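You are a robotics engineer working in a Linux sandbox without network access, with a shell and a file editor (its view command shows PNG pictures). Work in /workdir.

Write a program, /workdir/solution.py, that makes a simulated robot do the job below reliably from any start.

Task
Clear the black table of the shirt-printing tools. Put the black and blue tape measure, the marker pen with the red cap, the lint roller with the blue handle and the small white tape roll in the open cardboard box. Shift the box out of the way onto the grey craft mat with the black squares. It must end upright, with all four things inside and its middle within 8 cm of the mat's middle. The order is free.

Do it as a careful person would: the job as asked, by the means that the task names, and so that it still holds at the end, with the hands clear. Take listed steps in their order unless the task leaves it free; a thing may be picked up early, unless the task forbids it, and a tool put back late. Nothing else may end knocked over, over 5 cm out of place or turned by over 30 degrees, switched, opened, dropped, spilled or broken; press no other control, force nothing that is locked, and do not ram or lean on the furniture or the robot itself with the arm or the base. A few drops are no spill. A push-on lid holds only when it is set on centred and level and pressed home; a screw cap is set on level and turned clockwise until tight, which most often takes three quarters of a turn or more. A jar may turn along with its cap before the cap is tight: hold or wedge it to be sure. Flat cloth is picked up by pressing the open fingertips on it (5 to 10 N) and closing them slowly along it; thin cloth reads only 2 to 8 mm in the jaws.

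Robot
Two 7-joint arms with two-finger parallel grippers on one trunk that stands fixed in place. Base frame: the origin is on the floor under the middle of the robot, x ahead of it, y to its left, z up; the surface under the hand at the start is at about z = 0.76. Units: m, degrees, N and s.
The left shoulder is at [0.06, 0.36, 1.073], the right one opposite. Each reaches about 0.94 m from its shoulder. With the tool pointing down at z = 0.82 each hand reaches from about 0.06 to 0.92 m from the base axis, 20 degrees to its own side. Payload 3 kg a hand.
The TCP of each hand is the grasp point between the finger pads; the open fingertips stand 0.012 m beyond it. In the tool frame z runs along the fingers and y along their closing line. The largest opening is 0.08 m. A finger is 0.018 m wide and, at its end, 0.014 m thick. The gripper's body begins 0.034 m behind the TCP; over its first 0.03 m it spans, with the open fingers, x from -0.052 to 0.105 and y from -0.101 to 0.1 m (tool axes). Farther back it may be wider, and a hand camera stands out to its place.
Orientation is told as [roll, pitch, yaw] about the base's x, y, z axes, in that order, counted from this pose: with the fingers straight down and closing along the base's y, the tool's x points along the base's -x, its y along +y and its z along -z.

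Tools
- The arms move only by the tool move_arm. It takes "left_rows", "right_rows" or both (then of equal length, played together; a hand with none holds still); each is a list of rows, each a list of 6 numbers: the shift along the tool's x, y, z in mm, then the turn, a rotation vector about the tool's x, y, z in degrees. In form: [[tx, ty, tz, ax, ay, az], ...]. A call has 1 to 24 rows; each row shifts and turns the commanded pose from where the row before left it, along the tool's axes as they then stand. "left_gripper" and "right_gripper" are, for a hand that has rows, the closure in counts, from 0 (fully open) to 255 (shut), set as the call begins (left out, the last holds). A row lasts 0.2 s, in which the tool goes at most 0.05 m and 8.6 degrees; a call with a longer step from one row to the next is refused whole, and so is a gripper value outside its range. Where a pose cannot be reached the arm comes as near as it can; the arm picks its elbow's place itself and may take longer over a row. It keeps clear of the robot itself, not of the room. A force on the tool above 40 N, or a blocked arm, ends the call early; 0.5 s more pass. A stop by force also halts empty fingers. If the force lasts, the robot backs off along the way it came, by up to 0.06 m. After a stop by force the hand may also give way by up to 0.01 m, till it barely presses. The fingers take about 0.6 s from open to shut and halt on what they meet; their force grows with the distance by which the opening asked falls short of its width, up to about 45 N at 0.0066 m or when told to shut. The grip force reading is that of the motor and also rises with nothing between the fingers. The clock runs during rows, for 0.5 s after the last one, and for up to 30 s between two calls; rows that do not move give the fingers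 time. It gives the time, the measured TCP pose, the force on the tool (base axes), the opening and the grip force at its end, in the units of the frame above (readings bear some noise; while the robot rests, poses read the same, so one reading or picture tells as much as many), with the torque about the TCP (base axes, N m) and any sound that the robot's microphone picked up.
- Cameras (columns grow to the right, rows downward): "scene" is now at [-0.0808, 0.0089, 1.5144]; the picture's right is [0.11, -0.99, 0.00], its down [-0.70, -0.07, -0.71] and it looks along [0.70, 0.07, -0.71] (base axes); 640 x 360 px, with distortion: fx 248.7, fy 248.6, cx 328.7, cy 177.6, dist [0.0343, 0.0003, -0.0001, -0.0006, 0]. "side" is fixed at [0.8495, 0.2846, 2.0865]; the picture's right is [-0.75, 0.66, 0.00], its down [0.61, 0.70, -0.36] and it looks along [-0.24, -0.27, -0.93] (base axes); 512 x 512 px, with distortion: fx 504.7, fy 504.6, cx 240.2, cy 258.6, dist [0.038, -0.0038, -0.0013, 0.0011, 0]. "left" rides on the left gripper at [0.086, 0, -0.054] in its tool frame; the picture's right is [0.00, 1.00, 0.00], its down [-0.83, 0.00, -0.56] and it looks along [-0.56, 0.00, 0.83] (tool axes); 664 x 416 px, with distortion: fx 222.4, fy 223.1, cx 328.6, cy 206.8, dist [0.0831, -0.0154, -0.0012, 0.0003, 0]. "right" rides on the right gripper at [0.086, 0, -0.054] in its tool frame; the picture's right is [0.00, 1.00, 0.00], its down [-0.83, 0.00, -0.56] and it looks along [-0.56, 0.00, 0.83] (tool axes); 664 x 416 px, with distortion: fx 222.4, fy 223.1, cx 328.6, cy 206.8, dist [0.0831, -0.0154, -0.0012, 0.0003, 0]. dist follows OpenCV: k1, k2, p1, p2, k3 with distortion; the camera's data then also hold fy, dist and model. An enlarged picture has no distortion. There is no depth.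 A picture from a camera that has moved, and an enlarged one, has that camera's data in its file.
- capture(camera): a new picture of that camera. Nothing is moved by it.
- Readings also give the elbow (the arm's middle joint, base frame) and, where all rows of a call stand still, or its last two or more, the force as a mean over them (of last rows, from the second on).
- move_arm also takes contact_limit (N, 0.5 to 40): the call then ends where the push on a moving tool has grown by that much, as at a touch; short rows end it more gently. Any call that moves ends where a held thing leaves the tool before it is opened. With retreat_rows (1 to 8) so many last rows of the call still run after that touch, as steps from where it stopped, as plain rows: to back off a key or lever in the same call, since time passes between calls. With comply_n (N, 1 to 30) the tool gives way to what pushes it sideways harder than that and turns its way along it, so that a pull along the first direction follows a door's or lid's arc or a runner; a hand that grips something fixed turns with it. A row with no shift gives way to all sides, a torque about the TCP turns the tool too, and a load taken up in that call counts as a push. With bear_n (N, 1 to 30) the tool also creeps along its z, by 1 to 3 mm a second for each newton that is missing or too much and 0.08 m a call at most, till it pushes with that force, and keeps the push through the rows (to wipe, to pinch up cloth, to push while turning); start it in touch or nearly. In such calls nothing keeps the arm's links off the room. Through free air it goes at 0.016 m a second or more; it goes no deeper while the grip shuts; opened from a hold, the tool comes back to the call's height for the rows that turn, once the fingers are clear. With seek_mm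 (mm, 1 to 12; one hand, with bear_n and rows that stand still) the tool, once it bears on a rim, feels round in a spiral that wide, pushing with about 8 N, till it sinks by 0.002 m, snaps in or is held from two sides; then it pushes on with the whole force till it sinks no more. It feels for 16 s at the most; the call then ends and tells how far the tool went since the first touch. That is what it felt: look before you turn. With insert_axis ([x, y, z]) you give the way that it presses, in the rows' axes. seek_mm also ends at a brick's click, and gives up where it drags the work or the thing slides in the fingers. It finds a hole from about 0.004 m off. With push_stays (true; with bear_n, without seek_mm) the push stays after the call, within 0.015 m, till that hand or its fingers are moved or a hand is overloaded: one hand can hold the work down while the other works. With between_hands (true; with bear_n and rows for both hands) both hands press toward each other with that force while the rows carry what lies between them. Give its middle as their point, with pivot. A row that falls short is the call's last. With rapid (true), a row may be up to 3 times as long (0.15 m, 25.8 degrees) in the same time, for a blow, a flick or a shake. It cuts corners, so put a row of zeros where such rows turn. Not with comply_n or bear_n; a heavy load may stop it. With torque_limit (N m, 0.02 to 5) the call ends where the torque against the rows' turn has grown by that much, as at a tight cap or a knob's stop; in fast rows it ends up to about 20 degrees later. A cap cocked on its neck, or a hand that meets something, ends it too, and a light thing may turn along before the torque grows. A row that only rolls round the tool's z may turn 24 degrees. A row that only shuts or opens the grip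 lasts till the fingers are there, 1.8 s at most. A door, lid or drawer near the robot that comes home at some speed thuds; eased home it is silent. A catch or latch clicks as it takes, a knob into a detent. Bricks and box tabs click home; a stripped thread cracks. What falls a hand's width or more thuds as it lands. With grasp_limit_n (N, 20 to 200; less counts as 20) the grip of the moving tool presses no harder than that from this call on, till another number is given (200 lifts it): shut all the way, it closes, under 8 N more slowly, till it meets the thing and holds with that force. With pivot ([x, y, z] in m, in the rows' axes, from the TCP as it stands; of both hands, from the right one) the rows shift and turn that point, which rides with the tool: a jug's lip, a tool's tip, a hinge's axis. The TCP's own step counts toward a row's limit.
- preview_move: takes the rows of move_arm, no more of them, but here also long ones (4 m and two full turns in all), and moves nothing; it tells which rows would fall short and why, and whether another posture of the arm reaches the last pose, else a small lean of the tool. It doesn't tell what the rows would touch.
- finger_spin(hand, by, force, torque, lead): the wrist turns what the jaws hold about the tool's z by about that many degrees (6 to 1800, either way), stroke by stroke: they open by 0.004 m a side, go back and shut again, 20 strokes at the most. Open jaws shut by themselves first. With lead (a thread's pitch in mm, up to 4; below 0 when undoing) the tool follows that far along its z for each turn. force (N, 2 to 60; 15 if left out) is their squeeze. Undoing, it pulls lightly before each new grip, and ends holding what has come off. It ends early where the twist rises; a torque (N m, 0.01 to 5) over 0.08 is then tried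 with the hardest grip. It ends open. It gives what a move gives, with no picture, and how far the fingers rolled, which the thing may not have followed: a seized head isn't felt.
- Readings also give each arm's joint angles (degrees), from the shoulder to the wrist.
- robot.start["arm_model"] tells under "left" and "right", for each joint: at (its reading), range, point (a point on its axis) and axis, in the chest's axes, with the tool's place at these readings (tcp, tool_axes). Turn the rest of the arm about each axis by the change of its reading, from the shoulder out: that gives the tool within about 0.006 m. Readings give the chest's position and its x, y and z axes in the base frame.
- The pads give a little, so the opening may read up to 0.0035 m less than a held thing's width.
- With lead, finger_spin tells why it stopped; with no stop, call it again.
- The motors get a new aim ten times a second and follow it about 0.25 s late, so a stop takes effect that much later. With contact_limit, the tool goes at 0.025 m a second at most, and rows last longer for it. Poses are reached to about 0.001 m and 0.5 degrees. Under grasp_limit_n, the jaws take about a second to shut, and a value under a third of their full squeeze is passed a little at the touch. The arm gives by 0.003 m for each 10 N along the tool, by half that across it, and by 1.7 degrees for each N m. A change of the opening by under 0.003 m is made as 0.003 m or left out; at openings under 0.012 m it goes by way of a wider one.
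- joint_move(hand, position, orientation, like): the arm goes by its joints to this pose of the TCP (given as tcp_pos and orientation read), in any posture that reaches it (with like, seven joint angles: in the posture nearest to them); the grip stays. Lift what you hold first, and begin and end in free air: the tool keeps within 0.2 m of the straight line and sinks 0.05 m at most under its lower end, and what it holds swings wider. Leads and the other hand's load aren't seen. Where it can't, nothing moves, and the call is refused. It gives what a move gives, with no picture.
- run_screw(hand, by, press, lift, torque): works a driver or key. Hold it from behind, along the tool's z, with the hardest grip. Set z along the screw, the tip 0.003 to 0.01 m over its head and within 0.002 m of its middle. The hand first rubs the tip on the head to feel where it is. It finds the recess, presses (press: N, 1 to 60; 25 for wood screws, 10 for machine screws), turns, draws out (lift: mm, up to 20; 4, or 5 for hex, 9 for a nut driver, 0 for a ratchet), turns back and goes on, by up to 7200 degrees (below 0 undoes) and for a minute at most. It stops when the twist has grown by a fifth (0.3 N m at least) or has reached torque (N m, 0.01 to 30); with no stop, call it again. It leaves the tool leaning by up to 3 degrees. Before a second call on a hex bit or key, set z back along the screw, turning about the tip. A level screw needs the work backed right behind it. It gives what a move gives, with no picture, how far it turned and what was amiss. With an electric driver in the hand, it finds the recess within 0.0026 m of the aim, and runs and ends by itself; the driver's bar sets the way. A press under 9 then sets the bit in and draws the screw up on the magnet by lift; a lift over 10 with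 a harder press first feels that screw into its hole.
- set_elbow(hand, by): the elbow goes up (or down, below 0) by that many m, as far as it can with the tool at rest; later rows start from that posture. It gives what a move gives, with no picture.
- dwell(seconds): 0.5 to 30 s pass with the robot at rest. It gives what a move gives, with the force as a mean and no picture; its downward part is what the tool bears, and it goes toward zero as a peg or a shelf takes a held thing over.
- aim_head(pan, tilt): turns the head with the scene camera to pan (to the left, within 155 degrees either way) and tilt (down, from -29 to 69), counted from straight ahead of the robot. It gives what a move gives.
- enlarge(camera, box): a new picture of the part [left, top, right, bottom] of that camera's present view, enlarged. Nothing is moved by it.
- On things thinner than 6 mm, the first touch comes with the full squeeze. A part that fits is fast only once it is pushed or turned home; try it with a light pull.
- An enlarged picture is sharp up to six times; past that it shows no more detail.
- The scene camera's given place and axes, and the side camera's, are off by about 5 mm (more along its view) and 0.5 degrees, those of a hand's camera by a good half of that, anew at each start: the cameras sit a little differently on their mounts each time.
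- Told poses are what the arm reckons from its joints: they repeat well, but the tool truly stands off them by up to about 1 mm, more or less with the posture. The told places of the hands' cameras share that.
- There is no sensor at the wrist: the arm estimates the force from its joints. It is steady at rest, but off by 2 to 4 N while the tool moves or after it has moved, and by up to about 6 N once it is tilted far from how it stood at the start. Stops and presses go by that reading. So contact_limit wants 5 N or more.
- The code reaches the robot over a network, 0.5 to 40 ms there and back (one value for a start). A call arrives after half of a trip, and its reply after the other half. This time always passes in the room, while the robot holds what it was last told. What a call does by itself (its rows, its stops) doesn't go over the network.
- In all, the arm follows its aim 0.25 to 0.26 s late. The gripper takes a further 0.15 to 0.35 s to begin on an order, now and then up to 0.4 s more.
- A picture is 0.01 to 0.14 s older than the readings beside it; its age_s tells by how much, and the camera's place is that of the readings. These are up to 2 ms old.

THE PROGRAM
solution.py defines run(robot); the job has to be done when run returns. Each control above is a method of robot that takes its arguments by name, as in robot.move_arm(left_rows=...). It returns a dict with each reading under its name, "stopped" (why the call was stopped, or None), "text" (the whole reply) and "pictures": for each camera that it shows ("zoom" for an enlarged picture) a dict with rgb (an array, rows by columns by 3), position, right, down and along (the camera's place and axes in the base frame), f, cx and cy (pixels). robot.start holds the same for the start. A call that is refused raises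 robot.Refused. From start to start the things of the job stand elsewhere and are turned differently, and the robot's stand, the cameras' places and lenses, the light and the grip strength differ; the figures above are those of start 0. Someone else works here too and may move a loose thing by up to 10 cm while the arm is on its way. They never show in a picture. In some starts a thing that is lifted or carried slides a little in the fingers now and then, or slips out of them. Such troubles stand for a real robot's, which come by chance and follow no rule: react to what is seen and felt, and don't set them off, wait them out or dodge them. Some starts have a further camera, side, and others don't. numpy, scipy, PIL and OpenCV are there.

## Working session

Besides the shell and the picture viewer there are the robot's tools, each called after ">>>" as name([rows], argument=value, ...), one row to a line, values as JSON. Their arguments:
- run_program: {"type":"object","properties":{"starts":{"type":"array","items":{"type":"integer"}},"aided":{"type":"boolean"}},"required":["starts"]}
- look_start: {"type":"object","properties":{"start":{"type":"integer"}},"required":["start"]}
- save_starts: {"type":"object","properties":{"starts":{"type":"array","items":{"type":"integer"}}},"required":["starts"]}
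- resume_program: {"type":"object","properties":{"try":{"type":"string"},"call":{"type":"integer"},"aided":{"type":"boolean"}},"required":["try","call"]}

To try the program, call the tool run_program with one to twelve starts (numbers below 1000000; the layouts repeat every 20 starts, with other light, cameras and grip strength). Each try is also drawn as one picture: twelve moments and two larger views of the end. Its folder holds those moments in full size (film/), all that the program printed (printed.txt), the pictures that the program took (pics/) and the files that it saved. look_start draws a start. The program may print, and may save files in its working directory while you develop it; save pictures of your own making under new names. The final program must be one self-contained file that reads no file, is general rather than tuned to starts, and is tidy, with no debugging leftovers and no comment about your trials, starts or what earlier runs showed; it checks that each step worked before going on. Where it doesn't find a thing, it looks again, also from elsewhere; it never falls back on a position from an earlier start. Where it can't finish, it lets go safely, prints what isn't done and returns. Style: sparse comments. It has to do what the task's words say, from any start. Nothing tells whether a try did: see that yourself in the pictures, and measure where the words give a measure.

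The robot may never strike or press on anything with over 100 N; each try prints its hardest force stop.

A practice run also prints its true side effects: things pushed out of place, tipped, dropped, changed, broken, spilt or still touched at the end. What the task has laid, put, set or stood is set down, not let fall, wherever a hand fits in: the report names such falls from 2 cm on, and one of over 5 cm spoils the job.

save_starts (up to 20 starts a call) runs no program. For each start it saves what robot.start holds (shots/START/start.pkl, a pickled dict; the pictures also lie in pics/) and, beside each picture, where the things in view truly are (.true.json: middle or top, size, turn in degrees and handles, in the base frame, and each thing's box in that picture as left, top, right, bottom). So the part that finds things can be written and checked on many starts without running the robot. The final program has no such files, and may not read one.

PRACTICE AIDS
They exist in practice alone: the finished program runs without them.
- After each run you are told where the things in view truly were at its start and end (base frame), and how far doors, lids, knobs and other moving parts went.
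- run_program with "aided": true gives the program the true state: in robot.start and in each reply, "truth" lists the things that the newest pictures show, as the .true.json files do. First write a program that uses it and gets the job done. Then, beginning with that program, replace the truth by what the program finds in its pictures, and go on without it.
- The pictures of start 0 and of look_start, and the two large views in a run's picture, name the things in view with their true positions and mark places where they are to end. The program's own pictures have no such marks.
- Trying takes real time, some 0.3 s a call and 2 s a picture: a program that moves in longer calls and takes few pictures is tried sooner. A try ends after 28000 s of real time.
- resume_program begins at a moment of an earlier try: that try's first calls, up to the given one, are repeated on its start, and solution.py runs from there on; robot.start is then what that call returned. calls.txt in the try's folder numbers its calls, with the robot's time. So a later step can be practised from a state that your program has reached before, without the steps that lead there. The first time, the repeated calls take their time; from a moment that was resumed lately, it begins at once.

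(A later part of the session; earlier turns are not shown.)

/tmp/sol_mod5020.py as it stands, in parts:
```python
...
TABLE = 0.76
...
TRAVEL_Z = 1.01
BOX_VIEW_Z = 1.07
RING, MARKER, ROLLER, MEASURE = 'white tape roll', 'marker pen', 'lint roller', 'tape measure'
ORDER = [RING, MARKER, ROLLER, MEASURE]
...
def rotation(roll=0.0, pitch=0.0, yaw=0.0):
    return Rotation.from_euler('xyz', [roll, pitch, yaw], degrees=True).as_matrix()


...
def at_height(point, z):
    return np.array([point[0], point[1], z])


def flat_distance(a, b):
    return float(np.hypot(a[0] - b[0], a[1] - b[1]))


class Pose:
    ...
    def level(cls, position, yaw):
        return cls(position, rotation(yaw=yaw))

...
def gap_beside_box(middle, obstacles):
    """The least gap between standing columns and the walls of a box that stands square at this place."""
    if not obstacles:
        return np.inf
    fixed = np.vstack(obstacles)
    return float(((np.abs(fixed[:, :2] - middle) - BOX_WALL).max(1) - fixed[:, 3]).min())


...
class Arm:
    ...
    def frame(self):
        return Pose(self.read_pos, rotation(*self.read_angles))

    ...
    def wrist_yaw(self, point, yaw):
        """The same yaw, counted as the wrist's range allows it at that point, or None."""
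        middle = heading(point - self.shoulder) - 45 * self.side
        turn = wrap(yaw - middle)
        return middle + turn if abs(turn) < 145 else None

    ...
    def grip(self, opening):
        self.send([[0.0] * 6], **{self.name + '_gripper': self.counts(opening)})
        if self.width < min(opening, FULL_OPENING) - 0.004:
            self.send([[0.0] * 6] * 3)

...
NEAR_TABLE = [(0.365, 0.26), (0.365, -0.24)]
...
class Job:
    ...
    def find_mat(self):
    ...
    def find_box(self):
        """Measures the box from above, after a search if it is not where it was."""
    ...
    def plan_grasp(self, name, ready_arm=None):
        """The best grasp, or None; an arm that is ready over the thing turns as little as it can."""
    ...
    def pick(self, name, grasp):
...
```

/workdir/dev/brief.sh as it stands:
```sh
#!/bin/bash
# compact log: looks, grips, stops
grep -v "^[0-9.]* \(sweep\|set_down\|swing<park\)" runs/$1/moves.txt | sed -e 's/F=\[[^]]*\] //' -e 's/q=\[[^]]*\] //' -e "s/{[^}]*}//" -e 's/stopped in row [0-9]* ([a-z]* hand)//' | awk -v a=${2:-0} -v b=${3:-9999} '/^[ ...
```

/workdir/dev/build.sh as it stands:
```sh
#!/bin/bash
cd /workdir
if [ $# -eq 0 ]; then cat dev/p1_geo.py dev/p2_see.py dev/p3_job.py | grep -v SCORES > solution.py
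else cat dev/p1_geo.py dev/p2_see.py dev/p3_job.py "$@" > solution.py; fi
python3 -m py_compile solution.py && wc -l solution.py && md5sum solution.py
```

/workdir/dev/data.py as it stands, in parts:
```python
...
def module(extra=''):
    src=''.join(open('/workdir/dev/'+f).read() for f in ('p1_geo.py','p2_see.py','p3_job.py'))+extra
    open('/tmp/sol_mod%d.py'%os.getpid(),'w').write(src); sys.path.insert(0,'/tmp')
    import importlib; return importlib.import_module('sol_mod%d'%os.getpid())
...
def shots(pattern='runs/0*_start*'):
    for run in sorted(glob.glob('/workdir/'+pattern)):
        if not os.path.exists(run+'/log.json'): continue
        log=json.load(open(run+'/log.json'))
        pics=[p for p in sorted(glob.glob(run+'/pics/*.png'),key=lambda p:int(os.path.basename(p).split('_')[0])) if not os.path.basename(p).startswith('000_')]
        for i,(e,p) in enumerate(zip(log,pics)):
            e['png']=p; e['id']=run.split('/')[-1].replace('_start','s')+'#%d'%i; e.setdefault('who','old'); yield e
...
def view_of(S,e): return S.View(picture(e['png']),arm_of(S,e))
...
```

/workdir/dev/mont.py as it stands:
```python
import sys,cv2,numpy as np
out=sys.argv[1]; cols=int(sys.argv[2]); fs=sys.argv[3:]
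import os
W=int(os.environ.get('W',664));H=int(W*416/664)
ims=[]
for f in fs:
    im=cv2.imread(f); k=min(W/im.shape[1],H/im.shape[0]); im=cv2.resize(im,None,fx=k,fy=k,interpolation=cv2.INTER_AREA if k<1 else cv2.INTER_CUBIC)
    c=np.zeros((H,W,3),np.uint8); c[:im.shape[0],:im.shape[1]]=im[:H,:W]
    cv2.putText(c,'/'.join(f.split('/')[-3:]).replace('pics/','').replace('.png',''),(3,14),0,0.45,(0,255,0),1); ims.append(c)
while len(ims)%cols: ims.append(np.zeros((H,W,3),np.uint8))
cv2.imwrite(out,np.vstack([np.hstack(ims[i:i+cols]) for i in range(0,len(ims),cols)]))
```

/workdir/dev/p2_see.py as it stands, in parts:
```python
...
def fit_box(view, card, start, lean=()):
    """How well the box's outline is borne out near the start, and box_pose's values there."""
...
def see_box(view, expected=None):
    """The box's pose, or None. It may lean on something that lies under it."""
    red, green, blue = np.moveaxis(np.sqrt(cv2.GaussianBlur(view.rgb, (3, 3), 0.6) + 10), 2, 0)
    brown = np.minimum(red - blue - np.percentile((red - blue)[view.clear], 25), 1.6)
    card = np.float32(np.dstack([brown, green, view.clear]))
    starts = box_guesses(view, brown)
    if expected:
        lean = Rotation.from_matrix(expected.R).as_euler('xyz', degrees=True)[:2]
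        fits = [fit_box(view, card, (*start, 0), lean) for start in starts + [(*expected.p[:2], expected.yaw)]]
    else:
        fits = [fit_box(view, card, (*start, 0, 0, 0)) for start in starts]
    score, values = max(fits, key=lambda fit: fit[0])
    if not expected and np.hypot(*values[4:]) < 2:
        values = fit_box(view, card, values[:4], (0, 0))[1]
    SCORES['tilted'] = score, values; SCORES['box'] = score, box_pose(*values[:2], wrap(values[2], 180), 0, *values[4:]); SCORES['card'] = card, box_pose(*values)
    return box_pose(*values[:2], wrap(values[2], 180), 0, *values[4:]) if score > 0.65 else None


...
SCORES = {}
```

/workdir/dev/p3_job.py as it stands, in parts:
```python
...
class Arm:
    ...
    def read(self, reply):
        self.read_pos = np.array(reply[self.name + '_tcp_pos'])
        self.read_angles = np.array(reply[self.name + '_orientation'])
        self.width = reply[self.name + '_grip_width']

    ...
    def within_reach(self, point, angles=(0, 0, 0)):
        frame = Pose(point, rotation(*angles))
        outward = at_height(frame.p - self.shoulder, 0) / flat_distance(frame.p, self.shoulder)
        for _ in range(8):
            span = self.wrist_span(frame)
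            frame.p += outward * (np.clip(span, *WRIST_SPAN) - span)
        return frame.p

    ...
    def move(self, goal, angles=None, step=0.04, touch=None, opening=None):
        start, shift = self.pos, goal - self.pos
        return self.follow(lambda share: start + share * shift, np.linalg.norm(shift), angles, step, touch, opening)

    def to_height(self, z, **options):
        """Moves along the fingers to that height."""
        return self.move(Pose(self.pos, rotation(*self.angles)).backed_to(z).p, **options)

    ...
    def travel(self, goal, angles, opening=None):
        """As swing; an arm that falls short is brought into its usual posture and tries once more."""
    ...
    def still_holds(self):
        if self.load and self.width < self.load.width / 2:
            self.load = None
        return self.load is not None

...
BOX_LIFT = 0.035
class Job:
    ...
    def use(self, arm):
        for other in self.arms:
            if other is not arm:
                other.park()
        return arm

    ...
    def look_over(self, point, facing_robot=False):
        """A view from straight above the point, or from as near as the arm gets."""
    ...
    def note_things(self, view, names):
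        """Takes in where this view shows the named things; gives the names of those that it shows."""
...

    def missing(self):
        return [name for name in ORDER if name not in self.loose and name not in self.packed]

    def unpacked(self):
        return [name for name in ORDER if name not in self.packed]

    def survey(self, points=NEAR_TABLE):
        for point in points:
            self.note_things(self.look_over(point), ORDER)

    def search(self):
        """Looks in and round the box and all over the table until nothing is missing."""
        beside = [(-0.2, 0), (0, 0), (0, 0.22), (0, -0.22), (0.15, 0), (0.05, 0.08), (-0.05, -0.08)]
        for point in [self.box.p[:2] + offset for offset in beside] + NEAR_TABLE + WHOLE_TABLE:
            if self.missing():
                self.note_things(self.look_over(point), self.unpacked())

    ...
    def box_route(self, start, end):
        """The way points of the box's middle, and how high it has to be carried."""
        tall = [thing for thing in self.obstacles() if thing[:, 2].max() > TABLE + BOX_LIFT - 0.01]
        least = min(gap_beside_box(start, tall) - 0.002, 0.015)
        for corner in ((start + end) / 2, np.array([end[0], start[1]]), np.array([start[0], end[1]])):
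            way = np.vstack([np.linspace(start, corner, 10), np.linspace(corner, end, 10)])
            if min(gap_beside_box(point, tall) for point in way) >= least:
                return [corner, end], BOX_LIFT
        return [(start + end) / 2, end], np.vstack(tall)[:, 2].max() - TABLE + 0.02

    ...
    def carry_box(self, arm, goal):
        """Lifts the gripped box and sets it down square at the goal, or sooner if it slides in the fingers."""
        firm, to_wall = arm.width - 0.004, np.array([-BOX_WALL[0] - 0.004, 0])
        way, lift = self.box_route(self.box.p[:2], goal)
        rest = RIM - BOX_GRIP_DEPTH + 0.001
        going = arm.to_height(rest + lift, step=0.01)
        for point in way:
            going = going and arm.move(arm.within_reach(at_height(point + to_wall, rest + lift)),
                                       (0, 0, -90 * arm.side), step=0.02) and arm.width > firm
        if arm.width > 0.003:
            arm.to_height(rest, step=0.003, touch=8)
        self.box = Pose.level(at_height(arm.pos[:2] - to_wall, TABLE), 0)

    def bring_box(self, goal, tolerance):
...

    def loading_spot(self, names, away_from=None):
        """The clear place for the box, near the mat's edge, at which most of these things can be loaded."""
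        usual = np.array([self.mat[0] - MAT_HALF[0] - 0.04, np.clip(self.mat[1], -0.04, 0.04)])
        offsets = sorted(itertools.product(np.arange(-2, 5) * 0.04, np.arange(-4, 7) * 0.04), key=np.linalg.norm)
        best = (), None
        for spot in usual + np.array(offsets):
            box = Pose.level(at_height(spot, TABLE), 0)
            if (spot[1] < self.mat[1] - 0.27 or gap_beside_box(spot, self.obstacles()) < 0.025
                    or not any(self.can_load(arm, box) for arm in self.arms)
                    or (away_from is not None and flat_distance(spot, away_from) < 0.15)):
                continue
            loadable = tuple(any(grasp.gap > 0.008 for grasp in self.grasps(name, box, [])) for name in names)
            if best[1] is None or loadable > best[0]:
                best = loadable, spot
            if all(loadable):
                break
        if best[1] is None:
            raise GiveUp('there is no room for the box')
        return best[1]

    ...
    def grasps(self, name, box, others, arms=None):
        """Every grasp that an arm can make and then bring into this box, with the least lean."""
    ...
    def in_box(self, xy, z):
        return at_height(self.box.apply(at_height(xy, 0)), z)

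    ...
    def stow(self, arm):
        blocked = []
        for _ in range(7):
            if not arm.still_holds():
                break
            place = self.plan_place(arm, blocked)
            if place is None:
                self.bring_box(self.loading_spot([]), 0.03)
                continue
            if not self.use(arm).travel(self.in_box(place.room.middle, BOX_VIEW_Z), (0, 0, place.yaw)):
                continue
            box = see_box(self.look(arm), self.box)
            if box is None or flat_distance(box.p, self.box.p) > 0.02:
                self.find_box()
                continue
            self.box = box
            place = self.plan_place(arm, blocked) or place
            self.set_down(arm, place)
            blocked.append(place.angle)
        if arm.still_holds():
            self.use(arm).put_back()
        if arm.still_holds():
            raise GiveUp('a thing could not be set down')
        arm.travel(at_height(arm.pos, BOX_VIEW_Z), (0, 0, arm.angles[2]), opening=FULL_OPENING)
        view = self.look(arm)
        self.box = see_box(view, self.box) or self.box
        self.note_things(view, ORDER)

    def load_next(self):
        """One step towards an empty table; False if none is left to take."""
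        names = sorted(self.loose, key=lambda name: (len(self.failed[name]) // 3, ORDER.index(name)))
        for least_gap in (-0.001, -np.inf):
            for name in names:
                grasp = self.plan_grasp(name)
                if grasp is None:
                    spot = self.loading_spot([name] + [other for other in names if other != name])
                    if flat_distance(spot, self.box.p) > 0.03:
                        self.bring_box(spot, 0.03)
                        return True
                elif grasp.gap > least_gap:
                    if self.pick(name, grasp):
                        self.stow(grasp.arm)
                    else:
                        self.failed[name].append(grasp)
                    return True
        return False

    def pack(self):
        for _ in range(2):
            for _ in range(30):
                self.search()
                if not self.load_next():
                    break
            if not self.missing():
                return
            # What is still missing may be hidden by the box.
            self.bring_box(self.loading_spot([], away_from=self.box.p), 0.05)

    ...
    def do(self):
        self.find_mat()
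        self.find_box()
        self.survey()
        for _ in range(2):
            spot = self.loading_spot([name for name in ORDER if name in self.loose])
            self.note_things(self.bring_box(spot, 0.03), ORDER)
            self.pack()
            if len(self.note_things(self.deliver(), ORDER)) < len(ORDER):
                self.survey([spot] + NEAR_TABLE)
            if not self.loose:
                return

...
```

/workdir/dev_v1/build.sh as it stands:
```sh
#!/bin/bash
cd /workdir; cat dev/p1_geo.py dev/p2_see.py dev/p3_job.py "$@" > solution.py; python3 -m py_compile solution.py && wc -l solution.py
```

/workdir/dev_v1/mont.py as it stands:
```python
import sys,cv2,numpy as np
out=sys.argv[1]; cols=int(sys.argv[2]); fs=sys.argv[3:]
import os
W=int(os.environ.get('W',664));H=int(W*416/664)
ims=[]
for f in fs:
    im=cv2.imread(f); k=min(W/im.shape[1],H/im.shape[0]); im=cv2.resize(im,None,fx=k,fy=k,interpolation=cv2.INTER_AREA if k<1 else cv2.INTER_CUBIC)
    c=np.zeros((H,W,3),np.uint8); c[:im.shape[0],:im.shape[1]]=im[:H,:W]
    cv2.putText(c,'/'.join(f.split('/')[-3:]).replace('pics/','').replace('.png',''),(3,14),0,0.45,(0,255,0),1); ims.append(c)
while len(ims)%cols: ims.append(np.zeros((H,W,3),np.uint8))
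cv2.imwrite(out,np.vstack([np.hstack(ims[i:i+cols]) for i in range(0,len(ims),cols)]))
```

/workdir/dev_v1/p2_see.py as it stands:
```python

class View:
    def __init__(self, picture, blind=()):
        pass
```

```bash
cd /workdir; bash dev/brief.sh 014_start25 0 70 | cut -c1-118; echo; bash dev/brief.sh 014_start28 55 100 | cut -c1-118
```

```text
6.4 swing<find_mat left 12  [0.6201 0.14   1.1501] [0.1, 0.0, 0.0] w=0.08  
   look #0 find_mat<<module>
      box 0.99 [ 5.  -4.7] yaw -0.1 tilt 0.0 true (-90.0, 0)
12.3 swing<look_over left 24  [0.4806 0.1542 1.0985] [0.1, 13.5, -172.9] w=0.08  
13.1 swing<look_over left 1  [0.4749 0.1552 1.0964] [-0.1, 14.0, -179.9] w=0.08  
   look #1 look_over<find_box
      box 0.99 [-3.7  4.4] yaw 0.0 tilt 0.0 true (-90.0, 0)
18.7 swing<look_over left 24  [0.4225 0.2562 1.086 ] [0.1, 24.4, -6.9] w=0.08  
19.5 swing<look_over left 1  [0.4203 0.26   1.0842] [-0.2, 25.2, 0.0] w=0.08  
   look #2 look_over<survey
      white  0.96* d6 | marker 0.91* d7 | lint r 0.97* d4 | tape m 0.59 d392
24.8 swing<look_over right 6  [ 0.4196 -0.2399  1.084 ] [-0.2, 25.0, -0.2] w=0.08  
   look #3 look_over<survey
      white  0.26 d305 | marker 0.00 d-1 | lint r 0.76* d14 | tape m 0.73 d12
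31.4 swing<take_box left 12  [0.4399 0.1646 1.0111] [0.1, 0.0, -90.1] w=0.0701  
32.3 take_box<bring_box left 2  [0.4399 0.1641 0.951 ] [0.1, -0.1, -90.0] w=0.0701  
   look #4 take_box<bring_box
      box 0.84 [-0.8 -1. ] yaw -0.8 tilt 0.0 true (-91.0, 0)
33.4 grip<bring_box left 1  [0.44   0.1641 0.951 ] [0.1, -0.1, -89.9] w=0.0701  
34.5 swing<look_over left 3  [0.4401 0.1644 1.0107] [0.1, -0.1, -89.9] w=0.0701  
37.7 swing<look_over left 13  [0.4659 0.164  1.0974] [0.0, 14.1, 179.9] w=0.08  
   look #5 look_over<find_box
      box 0.98 [-5.7  5.9] yaw -0.7 tilt 2.8 true (-91.0, 0)
39.1 swing<look_over left 3  [0.3737 0.1476 1.0967] [-0.1, 14.2, -179.8] w=0.08  
   look #6 look_over<find_box
      box 1.00 [-3.   4.9] yaw -0.6 tilt 0.0 true (-91.0, 0)
42.6 swing<take_box left 13  [0.3511 0.1437 1.0105] [0.0, 0.1, -90.3] w=0.0701  
43.5 take_box<bring_box left 2  [0.3504 0.1433 0.9507] [0.0, 0.2, -90.5] w=0.0701  
   look #7 take_box<bring_box
      box 1.00 [-6.6 -0.4] yaw -0.7 tilt 0.0 true (-91.0, 0)
47.4 take_box<bring_box left 15  [0.3511 0.1434 0.8935] [0.0, 0.1, -90.5] w=0.0701  
48.7 grip<take_box left 1  [0.3511 0.1435 0.8935] [-0.3, 0.1, -90.6] w=0.0153  
50.0 carry_box<bring_box left 4  [0.3507 0.1436 0.9293] [-0.3, 0.2, -90.5] w=0.0153  
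52.0 carry_box<bring_box left 7  [0.4656 0.092  0.9297] [0.2, -0.2, -89.9] w=0.0153  
53.9 carry_box<bring_box left 7  [0.5832 0.0404 0.929 ] [0.0, -0.2, -89.9] w=0.0153  
56.9 carry_box<bring_box left 12  [0.5831 0.0404 0.895 ] [0.1, -0.5, -89.9] w=0.0151  
58.4 grip<bring_box left 1  [0.5831 0.0404 0.8944] [0.0, -0.2, -89.9] w=0.0703  
59.8 swing<look_over left 4  [0.5835 0.0405 1.0108] [0.0, -0.2, -89.9] w=0.0703  
62.9 swing<look_over left 13  [0.612  0.0406 1.0975] [0.0, 14.1, 179.8] w=0.08  
   look #8 look_over<find_box
      box 1.00 [-3.4  4.3] yaw -0.2 tilt 0.0 true (-90.0, 1)
      white  0.62 d13 | marker 0.27 d88 | lint r 0.96* d11 | tape m 0.63 d6

58.9 swing<adjust_camera left 24  [0.6923 0.0396 1.0709] [0.0, 0.1, 0.1] w=0.0799  
   look #7 adjust_camera<pick
      box 1.00 [-0.2 -1. ] yaw 0.5 tilt 0.0 true (-90.0, 1)
63.0 swing<pick left 16  [0.4192 0.4505 1.0116] [0.0, 5.9, -30.0] w=0.0799  
   look #8 sight_grasp<pick
      white  1.07* d2 | marker 1.03* d7 | lint r 1.00* d14 | tape m 0.39 d602
66.0 swing<pick left 2  [0.3961 0.3777 1.0113] [0.6, 11.7, -29.8] w=0.0799  
67.7 pick<load_next left 6  [0.3668 0.3948 0.8471] [0.4, 11.9, -29.8] w=0.0799  
   look #9 sight_grasp<pick
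      white  1.06* d6 | marker 0.49 d99 | lint r 0.31 d143 | tape m 0.41 d329
71.4 pick<load_next left 1  [0.358  0.4009 0.8475] [0.4, 11.8, -29.9] w=0.0799  
75.0 pick<load_next left 15  [0.3453 0.4094 0.7771] [0.4, 11.9, -29.8] w=0.0799  
76.5 grip<pick left 1  [0.3454 0.4092 0.7771] [0.4, 11.9, -29.8] w=0.0  
77.9 grip<pick left 1  [0.3454 0.4092 0.7771] [0.4, 11.9, -29.8] w=0.0799  
80.2 swing<pick left 8  [0.3877 0.3841 1.0113] [0.1, 11.9, -29.9] w=0.0799  
81.3 swing<pick left 3  [0.4273 0.4539 1.0116] [-0.1, 11.9, -30.0] w=0.0799  
   look #10 sight_grasp<pick
      white  0.98* d1 | marker 1.03* d6 | lint r 1.01* d12 | tape m 0.39 d604
84.5 swing<pick left 3  [0.371  0.4298 1.0116] [0.2, 17.6, -14.6] w=0.0799  
86.3 pick<load_next left 6  [0.3196 0.4438 0.8474] [0.1, 17.8, -14.8] w=0.0799  
   look #11 sight_grasp<pick
      white  1.07* d2 | marker 0.00 d-1 | lint r 0.25 d451 | tape m 0.42 d385
90.0 pick<load_next left 2  [0.3185 0.4498 0.847 ] [0.1, 17.8, 0.2] w=0.0799  
93.6 pick<load_next left 15  [0.2957 0.4503 0.777 ] [0.1, 17.8, 0.0] w=0.0799  
95.3 grip<pick left 1  [0.2958 0.4503 0.7773] [0.1, 17.8, 0.0] w=0.0489  
97.8 pick<load_next left 10  [0.3712 0.4499 1.012 ] [0.1, 17.8, 0.0] w=0.0486  
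```

```bash
cd /workdir; python3 - <<'EOF'
import re
p='dev/p3_job.py'; s=open(p).read()
def rep(a,b):
    global s
    assert s.count(a)==1,(s.count(a),a); s=s.replace(a,b)
rep('''    def missing(self):
        return [name for name in ORDER if name not in self.loose and name not in self.packed]
''','''    def missing(self, names=ORDER):
        return [name for name in names if name not in self.loose and name not in self.packed]
''')
rep('''    def search(self):
        """Looks in and round the box and all over the table until nothing is missing."""''',
'''    def search(self, names=ORDER):
        """Looks in and round the box and all over the table until none of these things is missing."""''')
rep('''            if self.missing():
                self.note_things(self.look_over(point), self.unpacked())''','''            if self.missing(names):
                self.note_things(self.look_over(point), self.unpacked())''')
rep('''        """The way points of the box's middle, and how high it has to be carried."""''',
    '''        """The way points of the box's middle, a short step apart, and how high it has to be carried."""
        def way_by(corner):
            return np.vstack([np.linspace(a, b, int(flat_distance(a, b) / 0.06) + 2)[1:]
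                              for a, b in ((start, corner), (corner, end))])
''')
rep('''            way = np.vstack([np.linspace(start, corner, 10), np.linspace(corner, end, 10)])
            if min(gap_beside_box(point, tall) for point in way) >= least:
                return [corner, end], BOX_LIFT
        return [(start + end) / 2, end], np.vstack(tall)[:, 2].max() - TABLE + 0.02''',
'''            way = np.vstack([np.linspace(start, corner, 10), np.linspace(corner, end, 10)])
            if min(gap_beside_box(point, tall) for point in way) >= least:
                return way_by(corner), BOX_LIFT
        return way_by((start + end) / 2), np.vstack(tall)[:, 2].max() - TABLE + 0.02''')
rep('''        going = arm.to_height(rest + lift, step=0.01)
        for point in way:
            going = going and arm.move(arm.within_reach(at_height(point + to_wall, rest + lift)),
                                       (0, 0, -90 * arm.side), step=0.02) and arm.width > firm
''','''        going = arm.to_height(rest + lift, step=0.01)
        for point in way:
            tcp = arm.within_reach(at_height(point + to_wall, rest + lift))
            going = going and arm.width > firm and arm.move(tcp, (0, 0, -90 * arm.side), step=0.02)
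''')
rep('''    def loading_spot(self, names, away_from=None):''','''    def loading_spot(self, names, least_shift=0.0):''')
rep('''np.clip(self.mat[1], -0.04, 0.04)])''','''0.02])''')
rep('''                    or (away_from is not None and flat_distance(spot, away_from) < 0.15)):''',
    '''                    or flat_distance(spot, self.box.p) < least_shift):''')
rep('''                    spot = self.loading_spot([name] + [other for other in names if other != name])
                    if flat_distance(spot, self.box.p) > 0.03:
                        self.bring_box(spot, 0.03)
                        return True
''','''                    spot = self.loading_spot([name] + [other for other in names if other != name], least_shift=0.03)
                    if any(self.grasps(name, Pose.level(at_height(spot, TABLE), 0), [])):
                        self.bring_box(spot, 0.02)
                        return True
''')
rep('''self.loading_spot([], away_from=self.box.p), 0.05)''','''self.loading_spot([], least_shift=0.15), 0.05)''')
rep('''            if not self.use(arm).travel(self.in_box(place.room.middle, BOX_VIEW_Z), (0, 0, place.yaw)):
                continue
''','''            over = self.in_box(place.room.middle, BOX_VIEW_Z)
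            if not (self.use(arm).travel(over, (0, 0, place.yaw)) and arm.still_holds()):
                continue
''')
rep('''        self.survey()
        for _ in range(2):''','''        self.survey()
        # The tall things could be in the box's way; the flat ones may lie under it.
        self.search([ROLLER, MEASURE])
        for _ in range(2):''')
open(p,'w').write(s)
p='dev/p2_see.py'; s=open(p).read()
rep('''    if not expected and np.hypot(*values[4:]) < 2:
        values = fit_box(view, card, values[:4], (0, 0))[1]
''','''    if not expected:
        level_score, level_values = fit_box(view, card, values[:4], (0, 0))
        if level_score > score - 0.1:
            values = level_values
''')
open(p,'w').write(s)
EOF
cat > dev/t_rolled.py <<'EOF'
import sys; sys.path.insert(0,'/workdir/dev')
from data import *
S=module()
for e in shots('runs/01[0124]_*'):
    t=e['truth'].get('open cardboard box')
    if not t or t['tilt']<2: continue
    if e['who'].startswith('look_over<find_box'): B=S.see_box(view_of(S,e)); last=B
    if e['who'].startswith('take_box'):
        P=S.see_box(view_of(S,e),last); print(e['id'],t['tilt'],'est tilt',round(last.tilt,1),round(S.SCORES['box'][0],2),P and round(S.flat_distance(P.p,last.p)*1000))
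EOF
python3 dev/t_rolled.py
```

```text
010s16#4 5 est tilt 0.0 0.89 13
011s1#4 6 est tilt 6.3 0.94 53
011s1#7 6 est tilt 6.0 0.9 8
011s11#4 4 est tilt 0.0 0.9 14
011s6#4 6 est tilt 5.6 0.98 11
011s9#4 4 est tilt 0.0 0.89 11
012s12#4 6 est tilt 6.1 0.98 11
012s14#4 5 est tilt 0.0 0.69 84
012s15#4 5 est tilt 5.3 0.98 4
014s20#4 3 est tilt 0.0 0.92 10
014s21#4 6 est tilt 6.1 0.98 1
014s26#4 6 est tilt 6.4 0.99 5
014s29#5 4 est tilt 0.0 0.92 19
014s31#4 4 est tilt 4.5 0.95 2
014s36#4 5 est tilt 4.5 1.0 3
```

```bash
cd /workdir; python3 - <<'EOF'
p='dev/p2_see.py'; s=open(p).read()
def rep(a,b):
    global s
    assert s.count(a)==1,(s.count(a),a); s=s.replace(a,b)
rep('''    if not expected:
        level_score, level_values = fit_box(view, card, values[:4], (0, 0))
        if level_score > score - 0.1:
            values = level_values
''','''    if not expected and np.hypot(*values[4:]) < 4:
        values = fit_box(view, card, values[:4], (0, 0))[1]
''')
open(p,'w').write(s)
EOF
python3 dev/t_rolled.py; cat dev/hook_truth.py; python3 - <<'EOF'
import json
for k in (0,1,5):
    d=json.load(open(f'/workdir/shots/{k}/pics/000_scene.true.json')) if __import__('os').path.exists(f'/workdir/shots/{k}/pics/000_scene.true.json') else None
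    if d is None: import os; print(os.listdir(f'/workdir/shots/{k}')); continue
    T=d if isinstance(d,list) else d.get('things',d)
    print([(t['name'],t.get('centre'),t.get('size')) for t in T])
EOF
```

```text
010s16#4 5 est tilt 5.1 1.0 7
011s1#4 6 est tilt 6.3 0.94 53
011s1#7 6 est tilt 6.0 0.9 8
011s11#4 4 est tilt 5.6 0.99 6
011s6#4 6 est tilt 5.6 0.98 11
011s9#4 4 est tilt 5.3 1.0 6
012s12#4 6 est tilt 6.1 0.98 11
012s14#4 5 est tilt 4.5 0.9 68
012s15#4 5 est tilt 5.3 0.98 4
014s20#4 3 est tilt 0.0 0.92 10
014s21#4 6 est tilt 6.1 0.98 1
014s26#4 6 est tilt 6.4 0.99 5
014s29#5 4 est tilt 5.4 1.0 15
014s31#4 4 est tilt 4.5 0.95 2
014s36#4 5 est tilt 4.5 1.0 3


# ======== dev hooks: truth instead of vision
def see_things(view,names,box):
    out={}; T=view.truth
    for n in names:
        if n in T:
            t=T[n]; R=rotation(yaw=t['yaw']); h=t['foot_top_z'][1]-t['foot_top_z'][0]
            if n==MEASURE and h<0.05: R=R@rotation(roll=90)
            if n==RING and h>0.04: R=R@rotation(roll=90)
            out[n]=Pose(t['centre'],R)
    return out
def see_box(view,prior=None):
    t=view.truth.get('open cardboard box')
    if not t: return None
    yaw=wrap(t['yaw']+90,180)
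    R=rotation(pitch=t['tilt'] if t['tilt']>1 else 0,yaw=yaw)
    return Pose(np.array(t['centre'])+R@[0.003,0.002,-0.08],R)
def see_mat(view,box): return np.array(view.truth['craft mat']['centre'][:2])
[('tape measure', [0.348, -0.264, 0.793], [0.072, 0.032, 0.067]), ('open cardboard box', [0.49, 0.06, 0.849], [0.288, 0.227, 0.16]), ('marker pen', [0.358, 0.167, 0.768], [0.135, 0.02, 0.018]), ('lint roller', [0.268, 0.0, 0.786], [0.216, 0.029, 0.029]), ('white tape roll', [0.415, 0.264, 0.769], [0.05, 0.049, 0.018]), ('craft mat', [0.89, 0.09, 0.761], [0.622, 0.464, 0.002])]
[('tape measure', [0.375, -0.245, 0.793], [0.072, 0.032, 0.067]), ('open cardboard box', [0.546, 0.159, 0.85], [0.288, 0.227, 0.16]), ('marker pen', [0.342, 0.496, 0.769], [0.135, 0.02, 0.018]), ('lint roller', [0.318, 0.1, 0.786], [0.216, 0.029, 0.029]), ('white tape roll', [0.445, 0.178, 0.769], [0.05, 0.049, 0.018]), ('craft mat', [0.94, 0.19, 0.761], [0.622, 0.464, 0.002])]
[('tape measure', [0.491, -0.034, 0.793], [0.072, 0.032, 0.067]), ('open cardboard box', [0.537, 0.158, 0.84], [0.288, 0.227, 0.16]), ('marker pen', [0.349, 0.398, 0.769], [0.135, 0.02, 0.018]), ('lint roller', [0.318, 0.1, 0.786], [0.216, 0.029, 0.029]), ('white tape roll', [0.322, 0.464, 0.769], [0.05, 0.049, 0.018]), ('craft mat', [0.94, 0.19, 0.761], [0.622, 0.464, 0.002]), ('sticky roll', [0.318, 0.046, 0.786], None)]
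```

```bash
cd /workdir; ls runs/014_start29/pics | head -30; W=664 python3 dev/mont.py pics/m.png 2 runs/014_start29/pics/$(ls runs/014_start29/pics | grep png | grep -v ^000 | sed -n 4p) runs/014_start29/pics/$(ls runs/014_start29/pics | grep png | grep -v ^000 | sed -n 12p) runs/014_start29/pics/$(ls runs/014_start29/pics | grep png | grep -v ^000 | sed -n 13p) runs/014_start29/pics/$(ls runs/014_start29/pics | grep png | grep -v ^000 | sed -n 14p)
```

```text
000_left.json
000_left.png
000_right.json
000_right.png
000_scene.json
000_scene.png
000_side.json
000_side.png
004_left.json
004_left.png
008_left.json
008_left.png
010_left.json
010_left.png
014_left.json
014_left.png
018_right.json
018_right.png
023_left.json
023_left.png
036_left.json
036_left.png
038_left.json
038_left.png
041_left.json
041_left.png
044_left.json
044_left.png
047_left.json
047_left.png
```

View /workdir/pics/m.png

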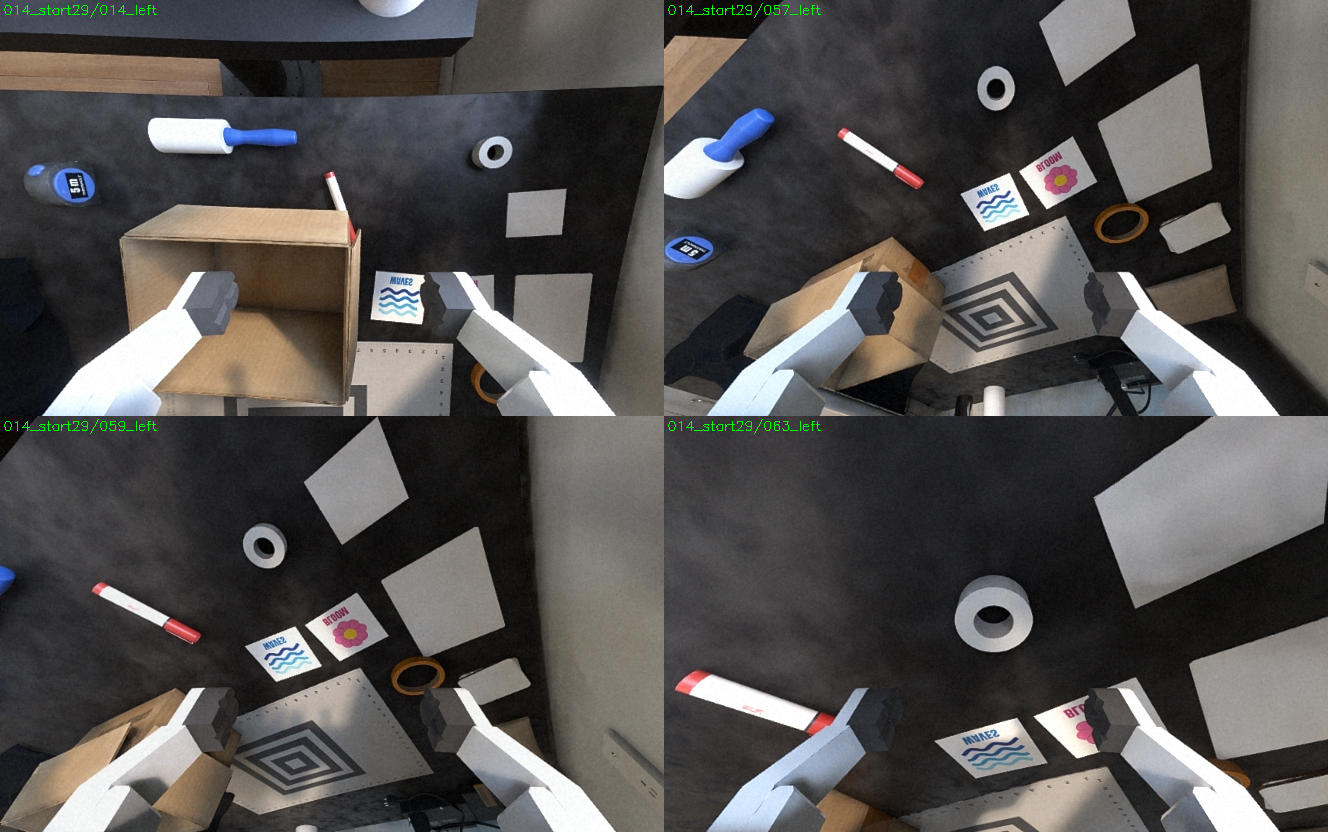

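```bash
cd /workdir; cat > dev/hook_truth.py <<'EOF'


# ======== dev hooks: truth instead of vision for the things
def see_things(view,box,expected):
    out={}; T=view.truth
    for n in ORDER:
        if n in T:
            t=T[n]; R=rotation(yaw=t['yaw']); h=t['foot_top_z'][1]-t['foot_top_z'][0]
            if n==MEASURE and h<0.05: R=R@rotation(roll=90)
            if n==RING and h>0.04: R=R@rotation(roll=90)
            out[n]=Pose(t['centre'],R)
    return out
EOF
cat > dev/hook_place.py <<'EOF'


# ======== dev experiment: lay things on the papers and take pictures
def lay(self,name,xy,turn):
    for _ in range(4):
        g=self.plan_grasp(name,self.left)
        if g is None: return
        if self.pick(name,g) and g.arm.still_holds():
            a=g.arm; g=a.load.grasp; yaw=a.wrist_yaw(at_height(xy,1),g.angles[2]+turn) or 0
            a.travel(at_height(xy,TRAVEL_Z),(0,0,yaw)); a.to_height(0.84); a.to_height(g.frame.p[2],step=0.005,touch=8)
            a.grip(g.opening); a.load=None; a.to_height(TRAVEL_Z)
        self.note_things(self.look_over(np.array(xy)),ORDER)
        if name in self.loose and flat_distance(self.loose[name].p,xy)<0.04: return
def do(self):
    self.find_mat(); self.find_box(); self.survey()
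    self.note_things(self.bring_box(self.loading_spot([]),0.03),ORDER)
    rng=np.random.default_rng(int(self.robot.start['left_tcp_pos'][0]*1e4))
    spots=[(-0.325,0.205),(-0.32,0.33),(-0.49,0.43),(-0.17,0.22),(-0.31,0.48)]
    for k in range(4):
        taken=[]
        for name in (RING,MARKER):
            for _ in range(200):
                xy=self.mat+spots[rng.choice(5,p=[.35,.3,.15,.12,.08])]+rng.uniform(-0.045,0.045,2)
                other=self.loose[MARKER if name==RING else RING].p
                if flat_distance(xy,other)>0.14 and gap_beside_box(self.box.p[:2],[np.array([[*xy,0,0.125]])])>0: break
            lay(self,name,xy,rng.uniform(-90,90))
        for p in (NEAR_TABLE[0],(0.6,0.45),self.box.p[:2]+(0,0.22)):
            self.note_things(self.look_over(np.array(p)),ORDER)
Job.do=do
EOF
bash dev/build.sh dev/hook_log.py dev/hook_truth.py dev/hook_place.py
```

```text
1222 solution.py
df60fb6e4746871b78527b12ec4bfd2a  solution.py
```

>>> run_program(starts=[17,20,24,7,12], aided=true)

```text
start 17: the program ran to its end; ended at 341 s after 192 calls; force stops 0; side effects: none; picture: runs/015_start17/film.png
truly, at the start (base frame, m): tape measure middle [0.393, -0.202, 0.793], turned 141.0 degrees; open cardboard box middle [0.484, 0.011, 0.849], turned -91.0 degrees; marker pen middle [0.354, 0.141, 0.77], turned 2.0 degrees; lint roller middle [0.267, -0.05, 0.786], turned -90.0 degrees; white tape roll middle [0.369, 0.313, 0.769], turned 169.0 degrees; craft mat middle [0.89, 0.04, 0.761], turned -90.0 degrees
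truly, at the end (base frame, m): tape measure middle [0.393, -0.202, 0.793], turned 141.0 degrees; open cardboard box middle [0.634, 0.022, 0.842], turned -90.0 degrees; marker pen middle [0.6, 0.512, 0.771], turned 93.0 degrees; lint roller middle [0.267, -0.05, 0.786], turned -90.0 degrees; white tape roll middle [0.427, 0.514, 0.77], turned 54.0 degrees; craft mat middle [0.89, 0.04, 0.761], turned -90.0 degrees; blank fabric patch middle [0.399, 0.47, 0.761], its own corners [[0.356, 0.512, 0.761], [0.362, 0.423, 0.761], [0.442, 0.428, 0.761], [0.436, 0.518, 0.761]], 100% lying open; flower transfer middle [0.57, 0.37, 0.76], its own corners [[0.515, 0.415, 0.76], [0.526, 0.315, 0.76], [0.625, 0.326, 0.76], [0.615, 0.425, 0.76]], 100% lying open
truly, parts that move: sticky roll turns from 0 (shut) to 360 (open) degrees: 0 at the start, 0 to 0 on the way, 0 at the end
Not done: the white tape roll is not in the box
Not done: the marker pen is not in the box
Not done: the lint roller is not in the box
Not done: the tape measure is not in the box

start 20: the program ran to its end; ended at 328 s after 182 calls; force stops 0; side effects: flower transfer was pushed out of place; picture: runs/015_start20/film.png
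truly, at the start (base frame, m): tape measure middle [0.348, -0.264, 0.793], turned 29.0 degrees; open cardboard box middle [0.49, 0.06, 0.849], turned -92.0 degrees; marker pen middle [0.358, 0.167, 0.768], turned -167.0 degrees; lint roller middle [0.268, 0.0, 0.786], turned -90.0 degrees; white tape roll middle [0.415, 0.264, 0.769], turned 135.0 degrees; craft mat middle [0.89, 0.09, 0.761], turned -90.0 degrees
truly, at the end (base frame, m): tape measure middle [0.348, -0.264, 0.793], turned 29.0 degrees; open cardboard box middle [0.615, 0.019, 0.841], turned -90.0 degrees; marker pen middle [0.575, 0.587, 0.77], turned -29.0 degrees; lint roller middle [0.268, 0.0, 0.786], turned -90.0 degrees; white tape roll middle [0.633, 0.17, 0.785], turned -36.0 degrees; craft mat middle [0.89, 0.09, 0.761], turned -90.0 degrees; blank fabric patch middle [0.41, 0.518, 0.761], its own corners [[0.367, 0.561, 0.761], [0.374, 0.471, 0.761], [0.453, 0.476, 0.761], [0.447, 0.565, 0.761]], 100% lying open
truly, parts that move: sticky roll turns from 0 (shut) to 360 (open) degrees: 0 at the start, 0 to 0 on the way, 0 at the end
31.6 take_box<bring_box None [0.3992 0.0632 0.8951] 0.0699 the force on the tool change 
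98.4 pick<lay marker pen [0.352  0.1682 1.0086] 0.0 the held thing left the tool 
196.0 lay marker pen [0.4138 0.505  0.7737] 0.0161 the force on the tool change 
229.7 swing<lay white tape roll [0.5952 0.4323 1.0098] 0.0182 the held thing left the tool 
Not done: the white tape roll is not in the box
Not done: the marker pen is not in the box
Not done: the lint roller is not in the box
Not done: the tape measure is not in the box

start 24: the program ran to its end; ended at 326 s after 189 calls; force stops 0; side effects: none; picture: runs/015_start24/film.png
truly, at the start (base frame, m): tape measure middle [0.392, -0.193, 0.793], turned 16.0 degrees; open cardboard box middle [0.487, 0.008, 0.84], turned -90.0 degrees; marker pen middle [0.356, 0.187, 0.769], turned -40.0 degrees; lint roller middle [0.267, -0.05, 0.786], turned -90.0 degrees; white tape roll middle [0.446, 0.298, 0.769], turned -152.0 degrees; craft mat middle [0.89, 0.04, 0.761], turned -90.0 degrees
truly, at the end (base frame, m): tape measure middle [0.392, -0.193, 0.793], turned 16.0 degrees; open cardboard box middle [0.62, 0.014, 0.841], turned -90.0 degrees; marker pen middle [0.56, 0.27, 0.769], turned -163.0 degrees; lint roller middle [0.267, -0.05, 0.786], turned -90.0 degrees; white tape roll middle [0.44, 0.427, 0.77], turned 35.0 degrees; craft mat middle [0.89, 0.04, 0.761], turned -90.0 degrees; blank fabric patch middle [0.4, 0.469, 0.761], its own corners [[0.356, 0.511, 0.761], [0.363, 0.421, 0.761], [0.443, 0.427, 0.761], [0.436, 0.517, 0.761]], 100% lying open; flower transfer middle [0.571, 0.37, 0.76], its own corners [[0.516, 0.414, 0.76], [0.527, 0.315, 0.76], [0.626, 0.326, 0.76], [0.615, 0.425, 0.76]], 100% lying open
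truly, parts that move: sticky roll turns from 0 (shut) to 360 (open) degrees: 0 at the start, 0 to 0 on the way, 0 at the end
Not done: the white tape roll is not in the box
Not done: the marker pen is not in the box
Not done: the lint roller is not in the box
Not done: the tape measure is not in the box

start 7: the program ran to its end; ended at 338 s after 189 calls; force stops 0; side effects: none; picture: runs/015_start7/film.png
truly, at the start (base frame, m): tape measure middle [0.381, -0.191, 0.793], turned -35.0 degrees; open cardboard box middle [0.537, 0.108, 0.84], turned -90.0 degrees; marker pen middle [0.416, 0.236, 0.769], turned 83.0 degrees; lint roller middle [0.318, 0.05, 0.786], turned -90.0 degrees; white tape roll middle [0.315, 0.229, 0.769], turned -4.0 degrees; craft mat middle [0.94, 0.14, 0.761], turned -90.0 degrees
truly, at the end (base frame, m): tape measure middle [0.381, -0.191, 0.793], turned -35.0 degrees; open cardboard box middle [0.674, 0.014, 0.841], turned -90.0 degrees; marker pen middle [0.584, 0.328, 0.769], turned -84.0 degrees; lint roller middle [0.318, 0.05, 0.786], turned -90.0 degrees; white tape roll middle [0.596, 0.581, 0.77], turned -92.0 degrees; craft mat middle [0.94, 0.138, 0.761], turned -90.0 degrees; blank fabric patch middle [0.456, 0.571, 0.761], its own corners [[0.415, 0.615, 0.761], [0.417, 0.525, 0.761], [0.497, 0.527, 0.761], [0.495, 0.617, 0.761]], 100% lying open
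truly, parts that move: sticky roll turns from 0 (shut) to 360 (open) degrees: 0 at the start, 0 to 0 on the way, 0 at the end
80.3 lay white tape roll [0.4435 0.5466 0.7807] 0.049 the force on the tool change 
Not done: the white tape roll is not in the box
Not done: the marker pen is not in the box
Not done: the lint roller is not in the box
Not done: the tape measure is not in the box

start 12: the program ran to its end; ended at 402 s after 220 calls; force stops 16, the hardest at 128 N; side effects: none; picture: runs/015_start12/film.png
truly, at the start (base frame, m): tape measure middle [0.403, -0.149, 0.793], turned -125.0 degrees; open cardboard box middle [0.495, 0.111, 0.85], turned -90.0 degrees; marker pen middle [0.323, 0.246, 0.769], turned 39.0 degrees; lint roller middle [0.268, 0.05, 0.786], turned -90.0 degrees; white tape roll middle [0.39, 0.113, 0.769], turned -25.0 degrees; craft mat middle [0.89, 0.14, 0.761], turned -90.0 degrees
truly, at the end (base frame, m): tape measure middle [0.403, -0.149, 0.793], turned -125.0 degrees; open cardboard box middle [0.625, 0.019, 0.841], turned -90.0 degrees; marker pen middle [0.613, 0.611, 0.771], turned 15.0 degrees; lint roller middle [0.268, 0.05, 0.786], turned -90.0 degrees; white tape roll middle [0.365, 0.604, 0.77], turned -168.0 degrees; craft mat middle [0.89, 0.14, 0.761], turned -90.0 degrees; blank fabric patch middle [0.4, 0.57, 0.761], its own corners [[0.357, 0.612, 0.761], [0.363, 0.522, 0.761], [0.443, 0.528, 0.761], [0.437, 0.618, 0.761]], 100% lying open; flower transfer middle [0.57, 0.47, 0.76], its own corners [[0.515, 0.514, 0.76], [0.526, 0.415, 0.76], [0.625, 0.425, 0.76], [0.615, 0.525, 0.76]], 100% lying open; wave transfer middle [0.565, 0.345, 0.76], its own corners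 [[0.52, 0.399, 0.76], [0.511, 0.299, 0.76], [0.61, 0.291, 0.76], [0.619, 0.39, 0.76]], 100% lying open
truly, parts that move: sticky roll turns from 0 (shut) to 360 (open) degrees: 0 at the start, 0 to 0 on the way, 0 at the end
149.7 swing<pick None [0.5785 0.6466 1.0199] 0.0799 the force on the tool passed 
159.5 swing<pick None [0.5297 0.642  1.0328] 0.0799 the force on the tool passed 
300.4 swing<pick None [0.3681 0.6448 1.0214] 0.0798 the force on the tool passed 
303.2 swing<pick None [0.3669 0.6545 1.0175] 0.0798 the force on the tool passed 
305.3 pick<lay None [0.3647 0.6048 0.9769] 0.0798 the force on the tool passed 
311.7 swing<pick None [0.3673 0.643  1.0234] 0.0798 the force on the tool passed 
314.6 swing<pick None [0.3673 0.6498 1.0191] 0.0798 the force on the tool passed 
317.5 pick<lay None [0.3657 0.6037 0.9772] 0.0798 the force on the tool passed 
323.5 swing<pick None [0.3615 0.6449 1.0216] 0.0798 the force on the tool passed 
333.7 swing<pick None [0.3331 0.6549 1.022 ] 0.0799 the force on the tool passed 
335.8 pick<lay None [0.366  0.6039 0.9722] 0.0798 the force on the tool passed 
341.5 swing<pick None [0.3625 0.6438 1.0225] 0.0798 the force on the tool passed 
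350.5 swing<pick None [0.3302 0.6583 1.0217] 0.0799 the force on the tool passed 
352.7 pick<lay None [0.3653 0.6046 0.9741] 0.0798 the force on the tool passed 
Not done: the white tape roll is not in the box
Not done: the marker pen is not in the box
Not done: the lint roller is not in the box
Not done: the tape measure is not in the box
```

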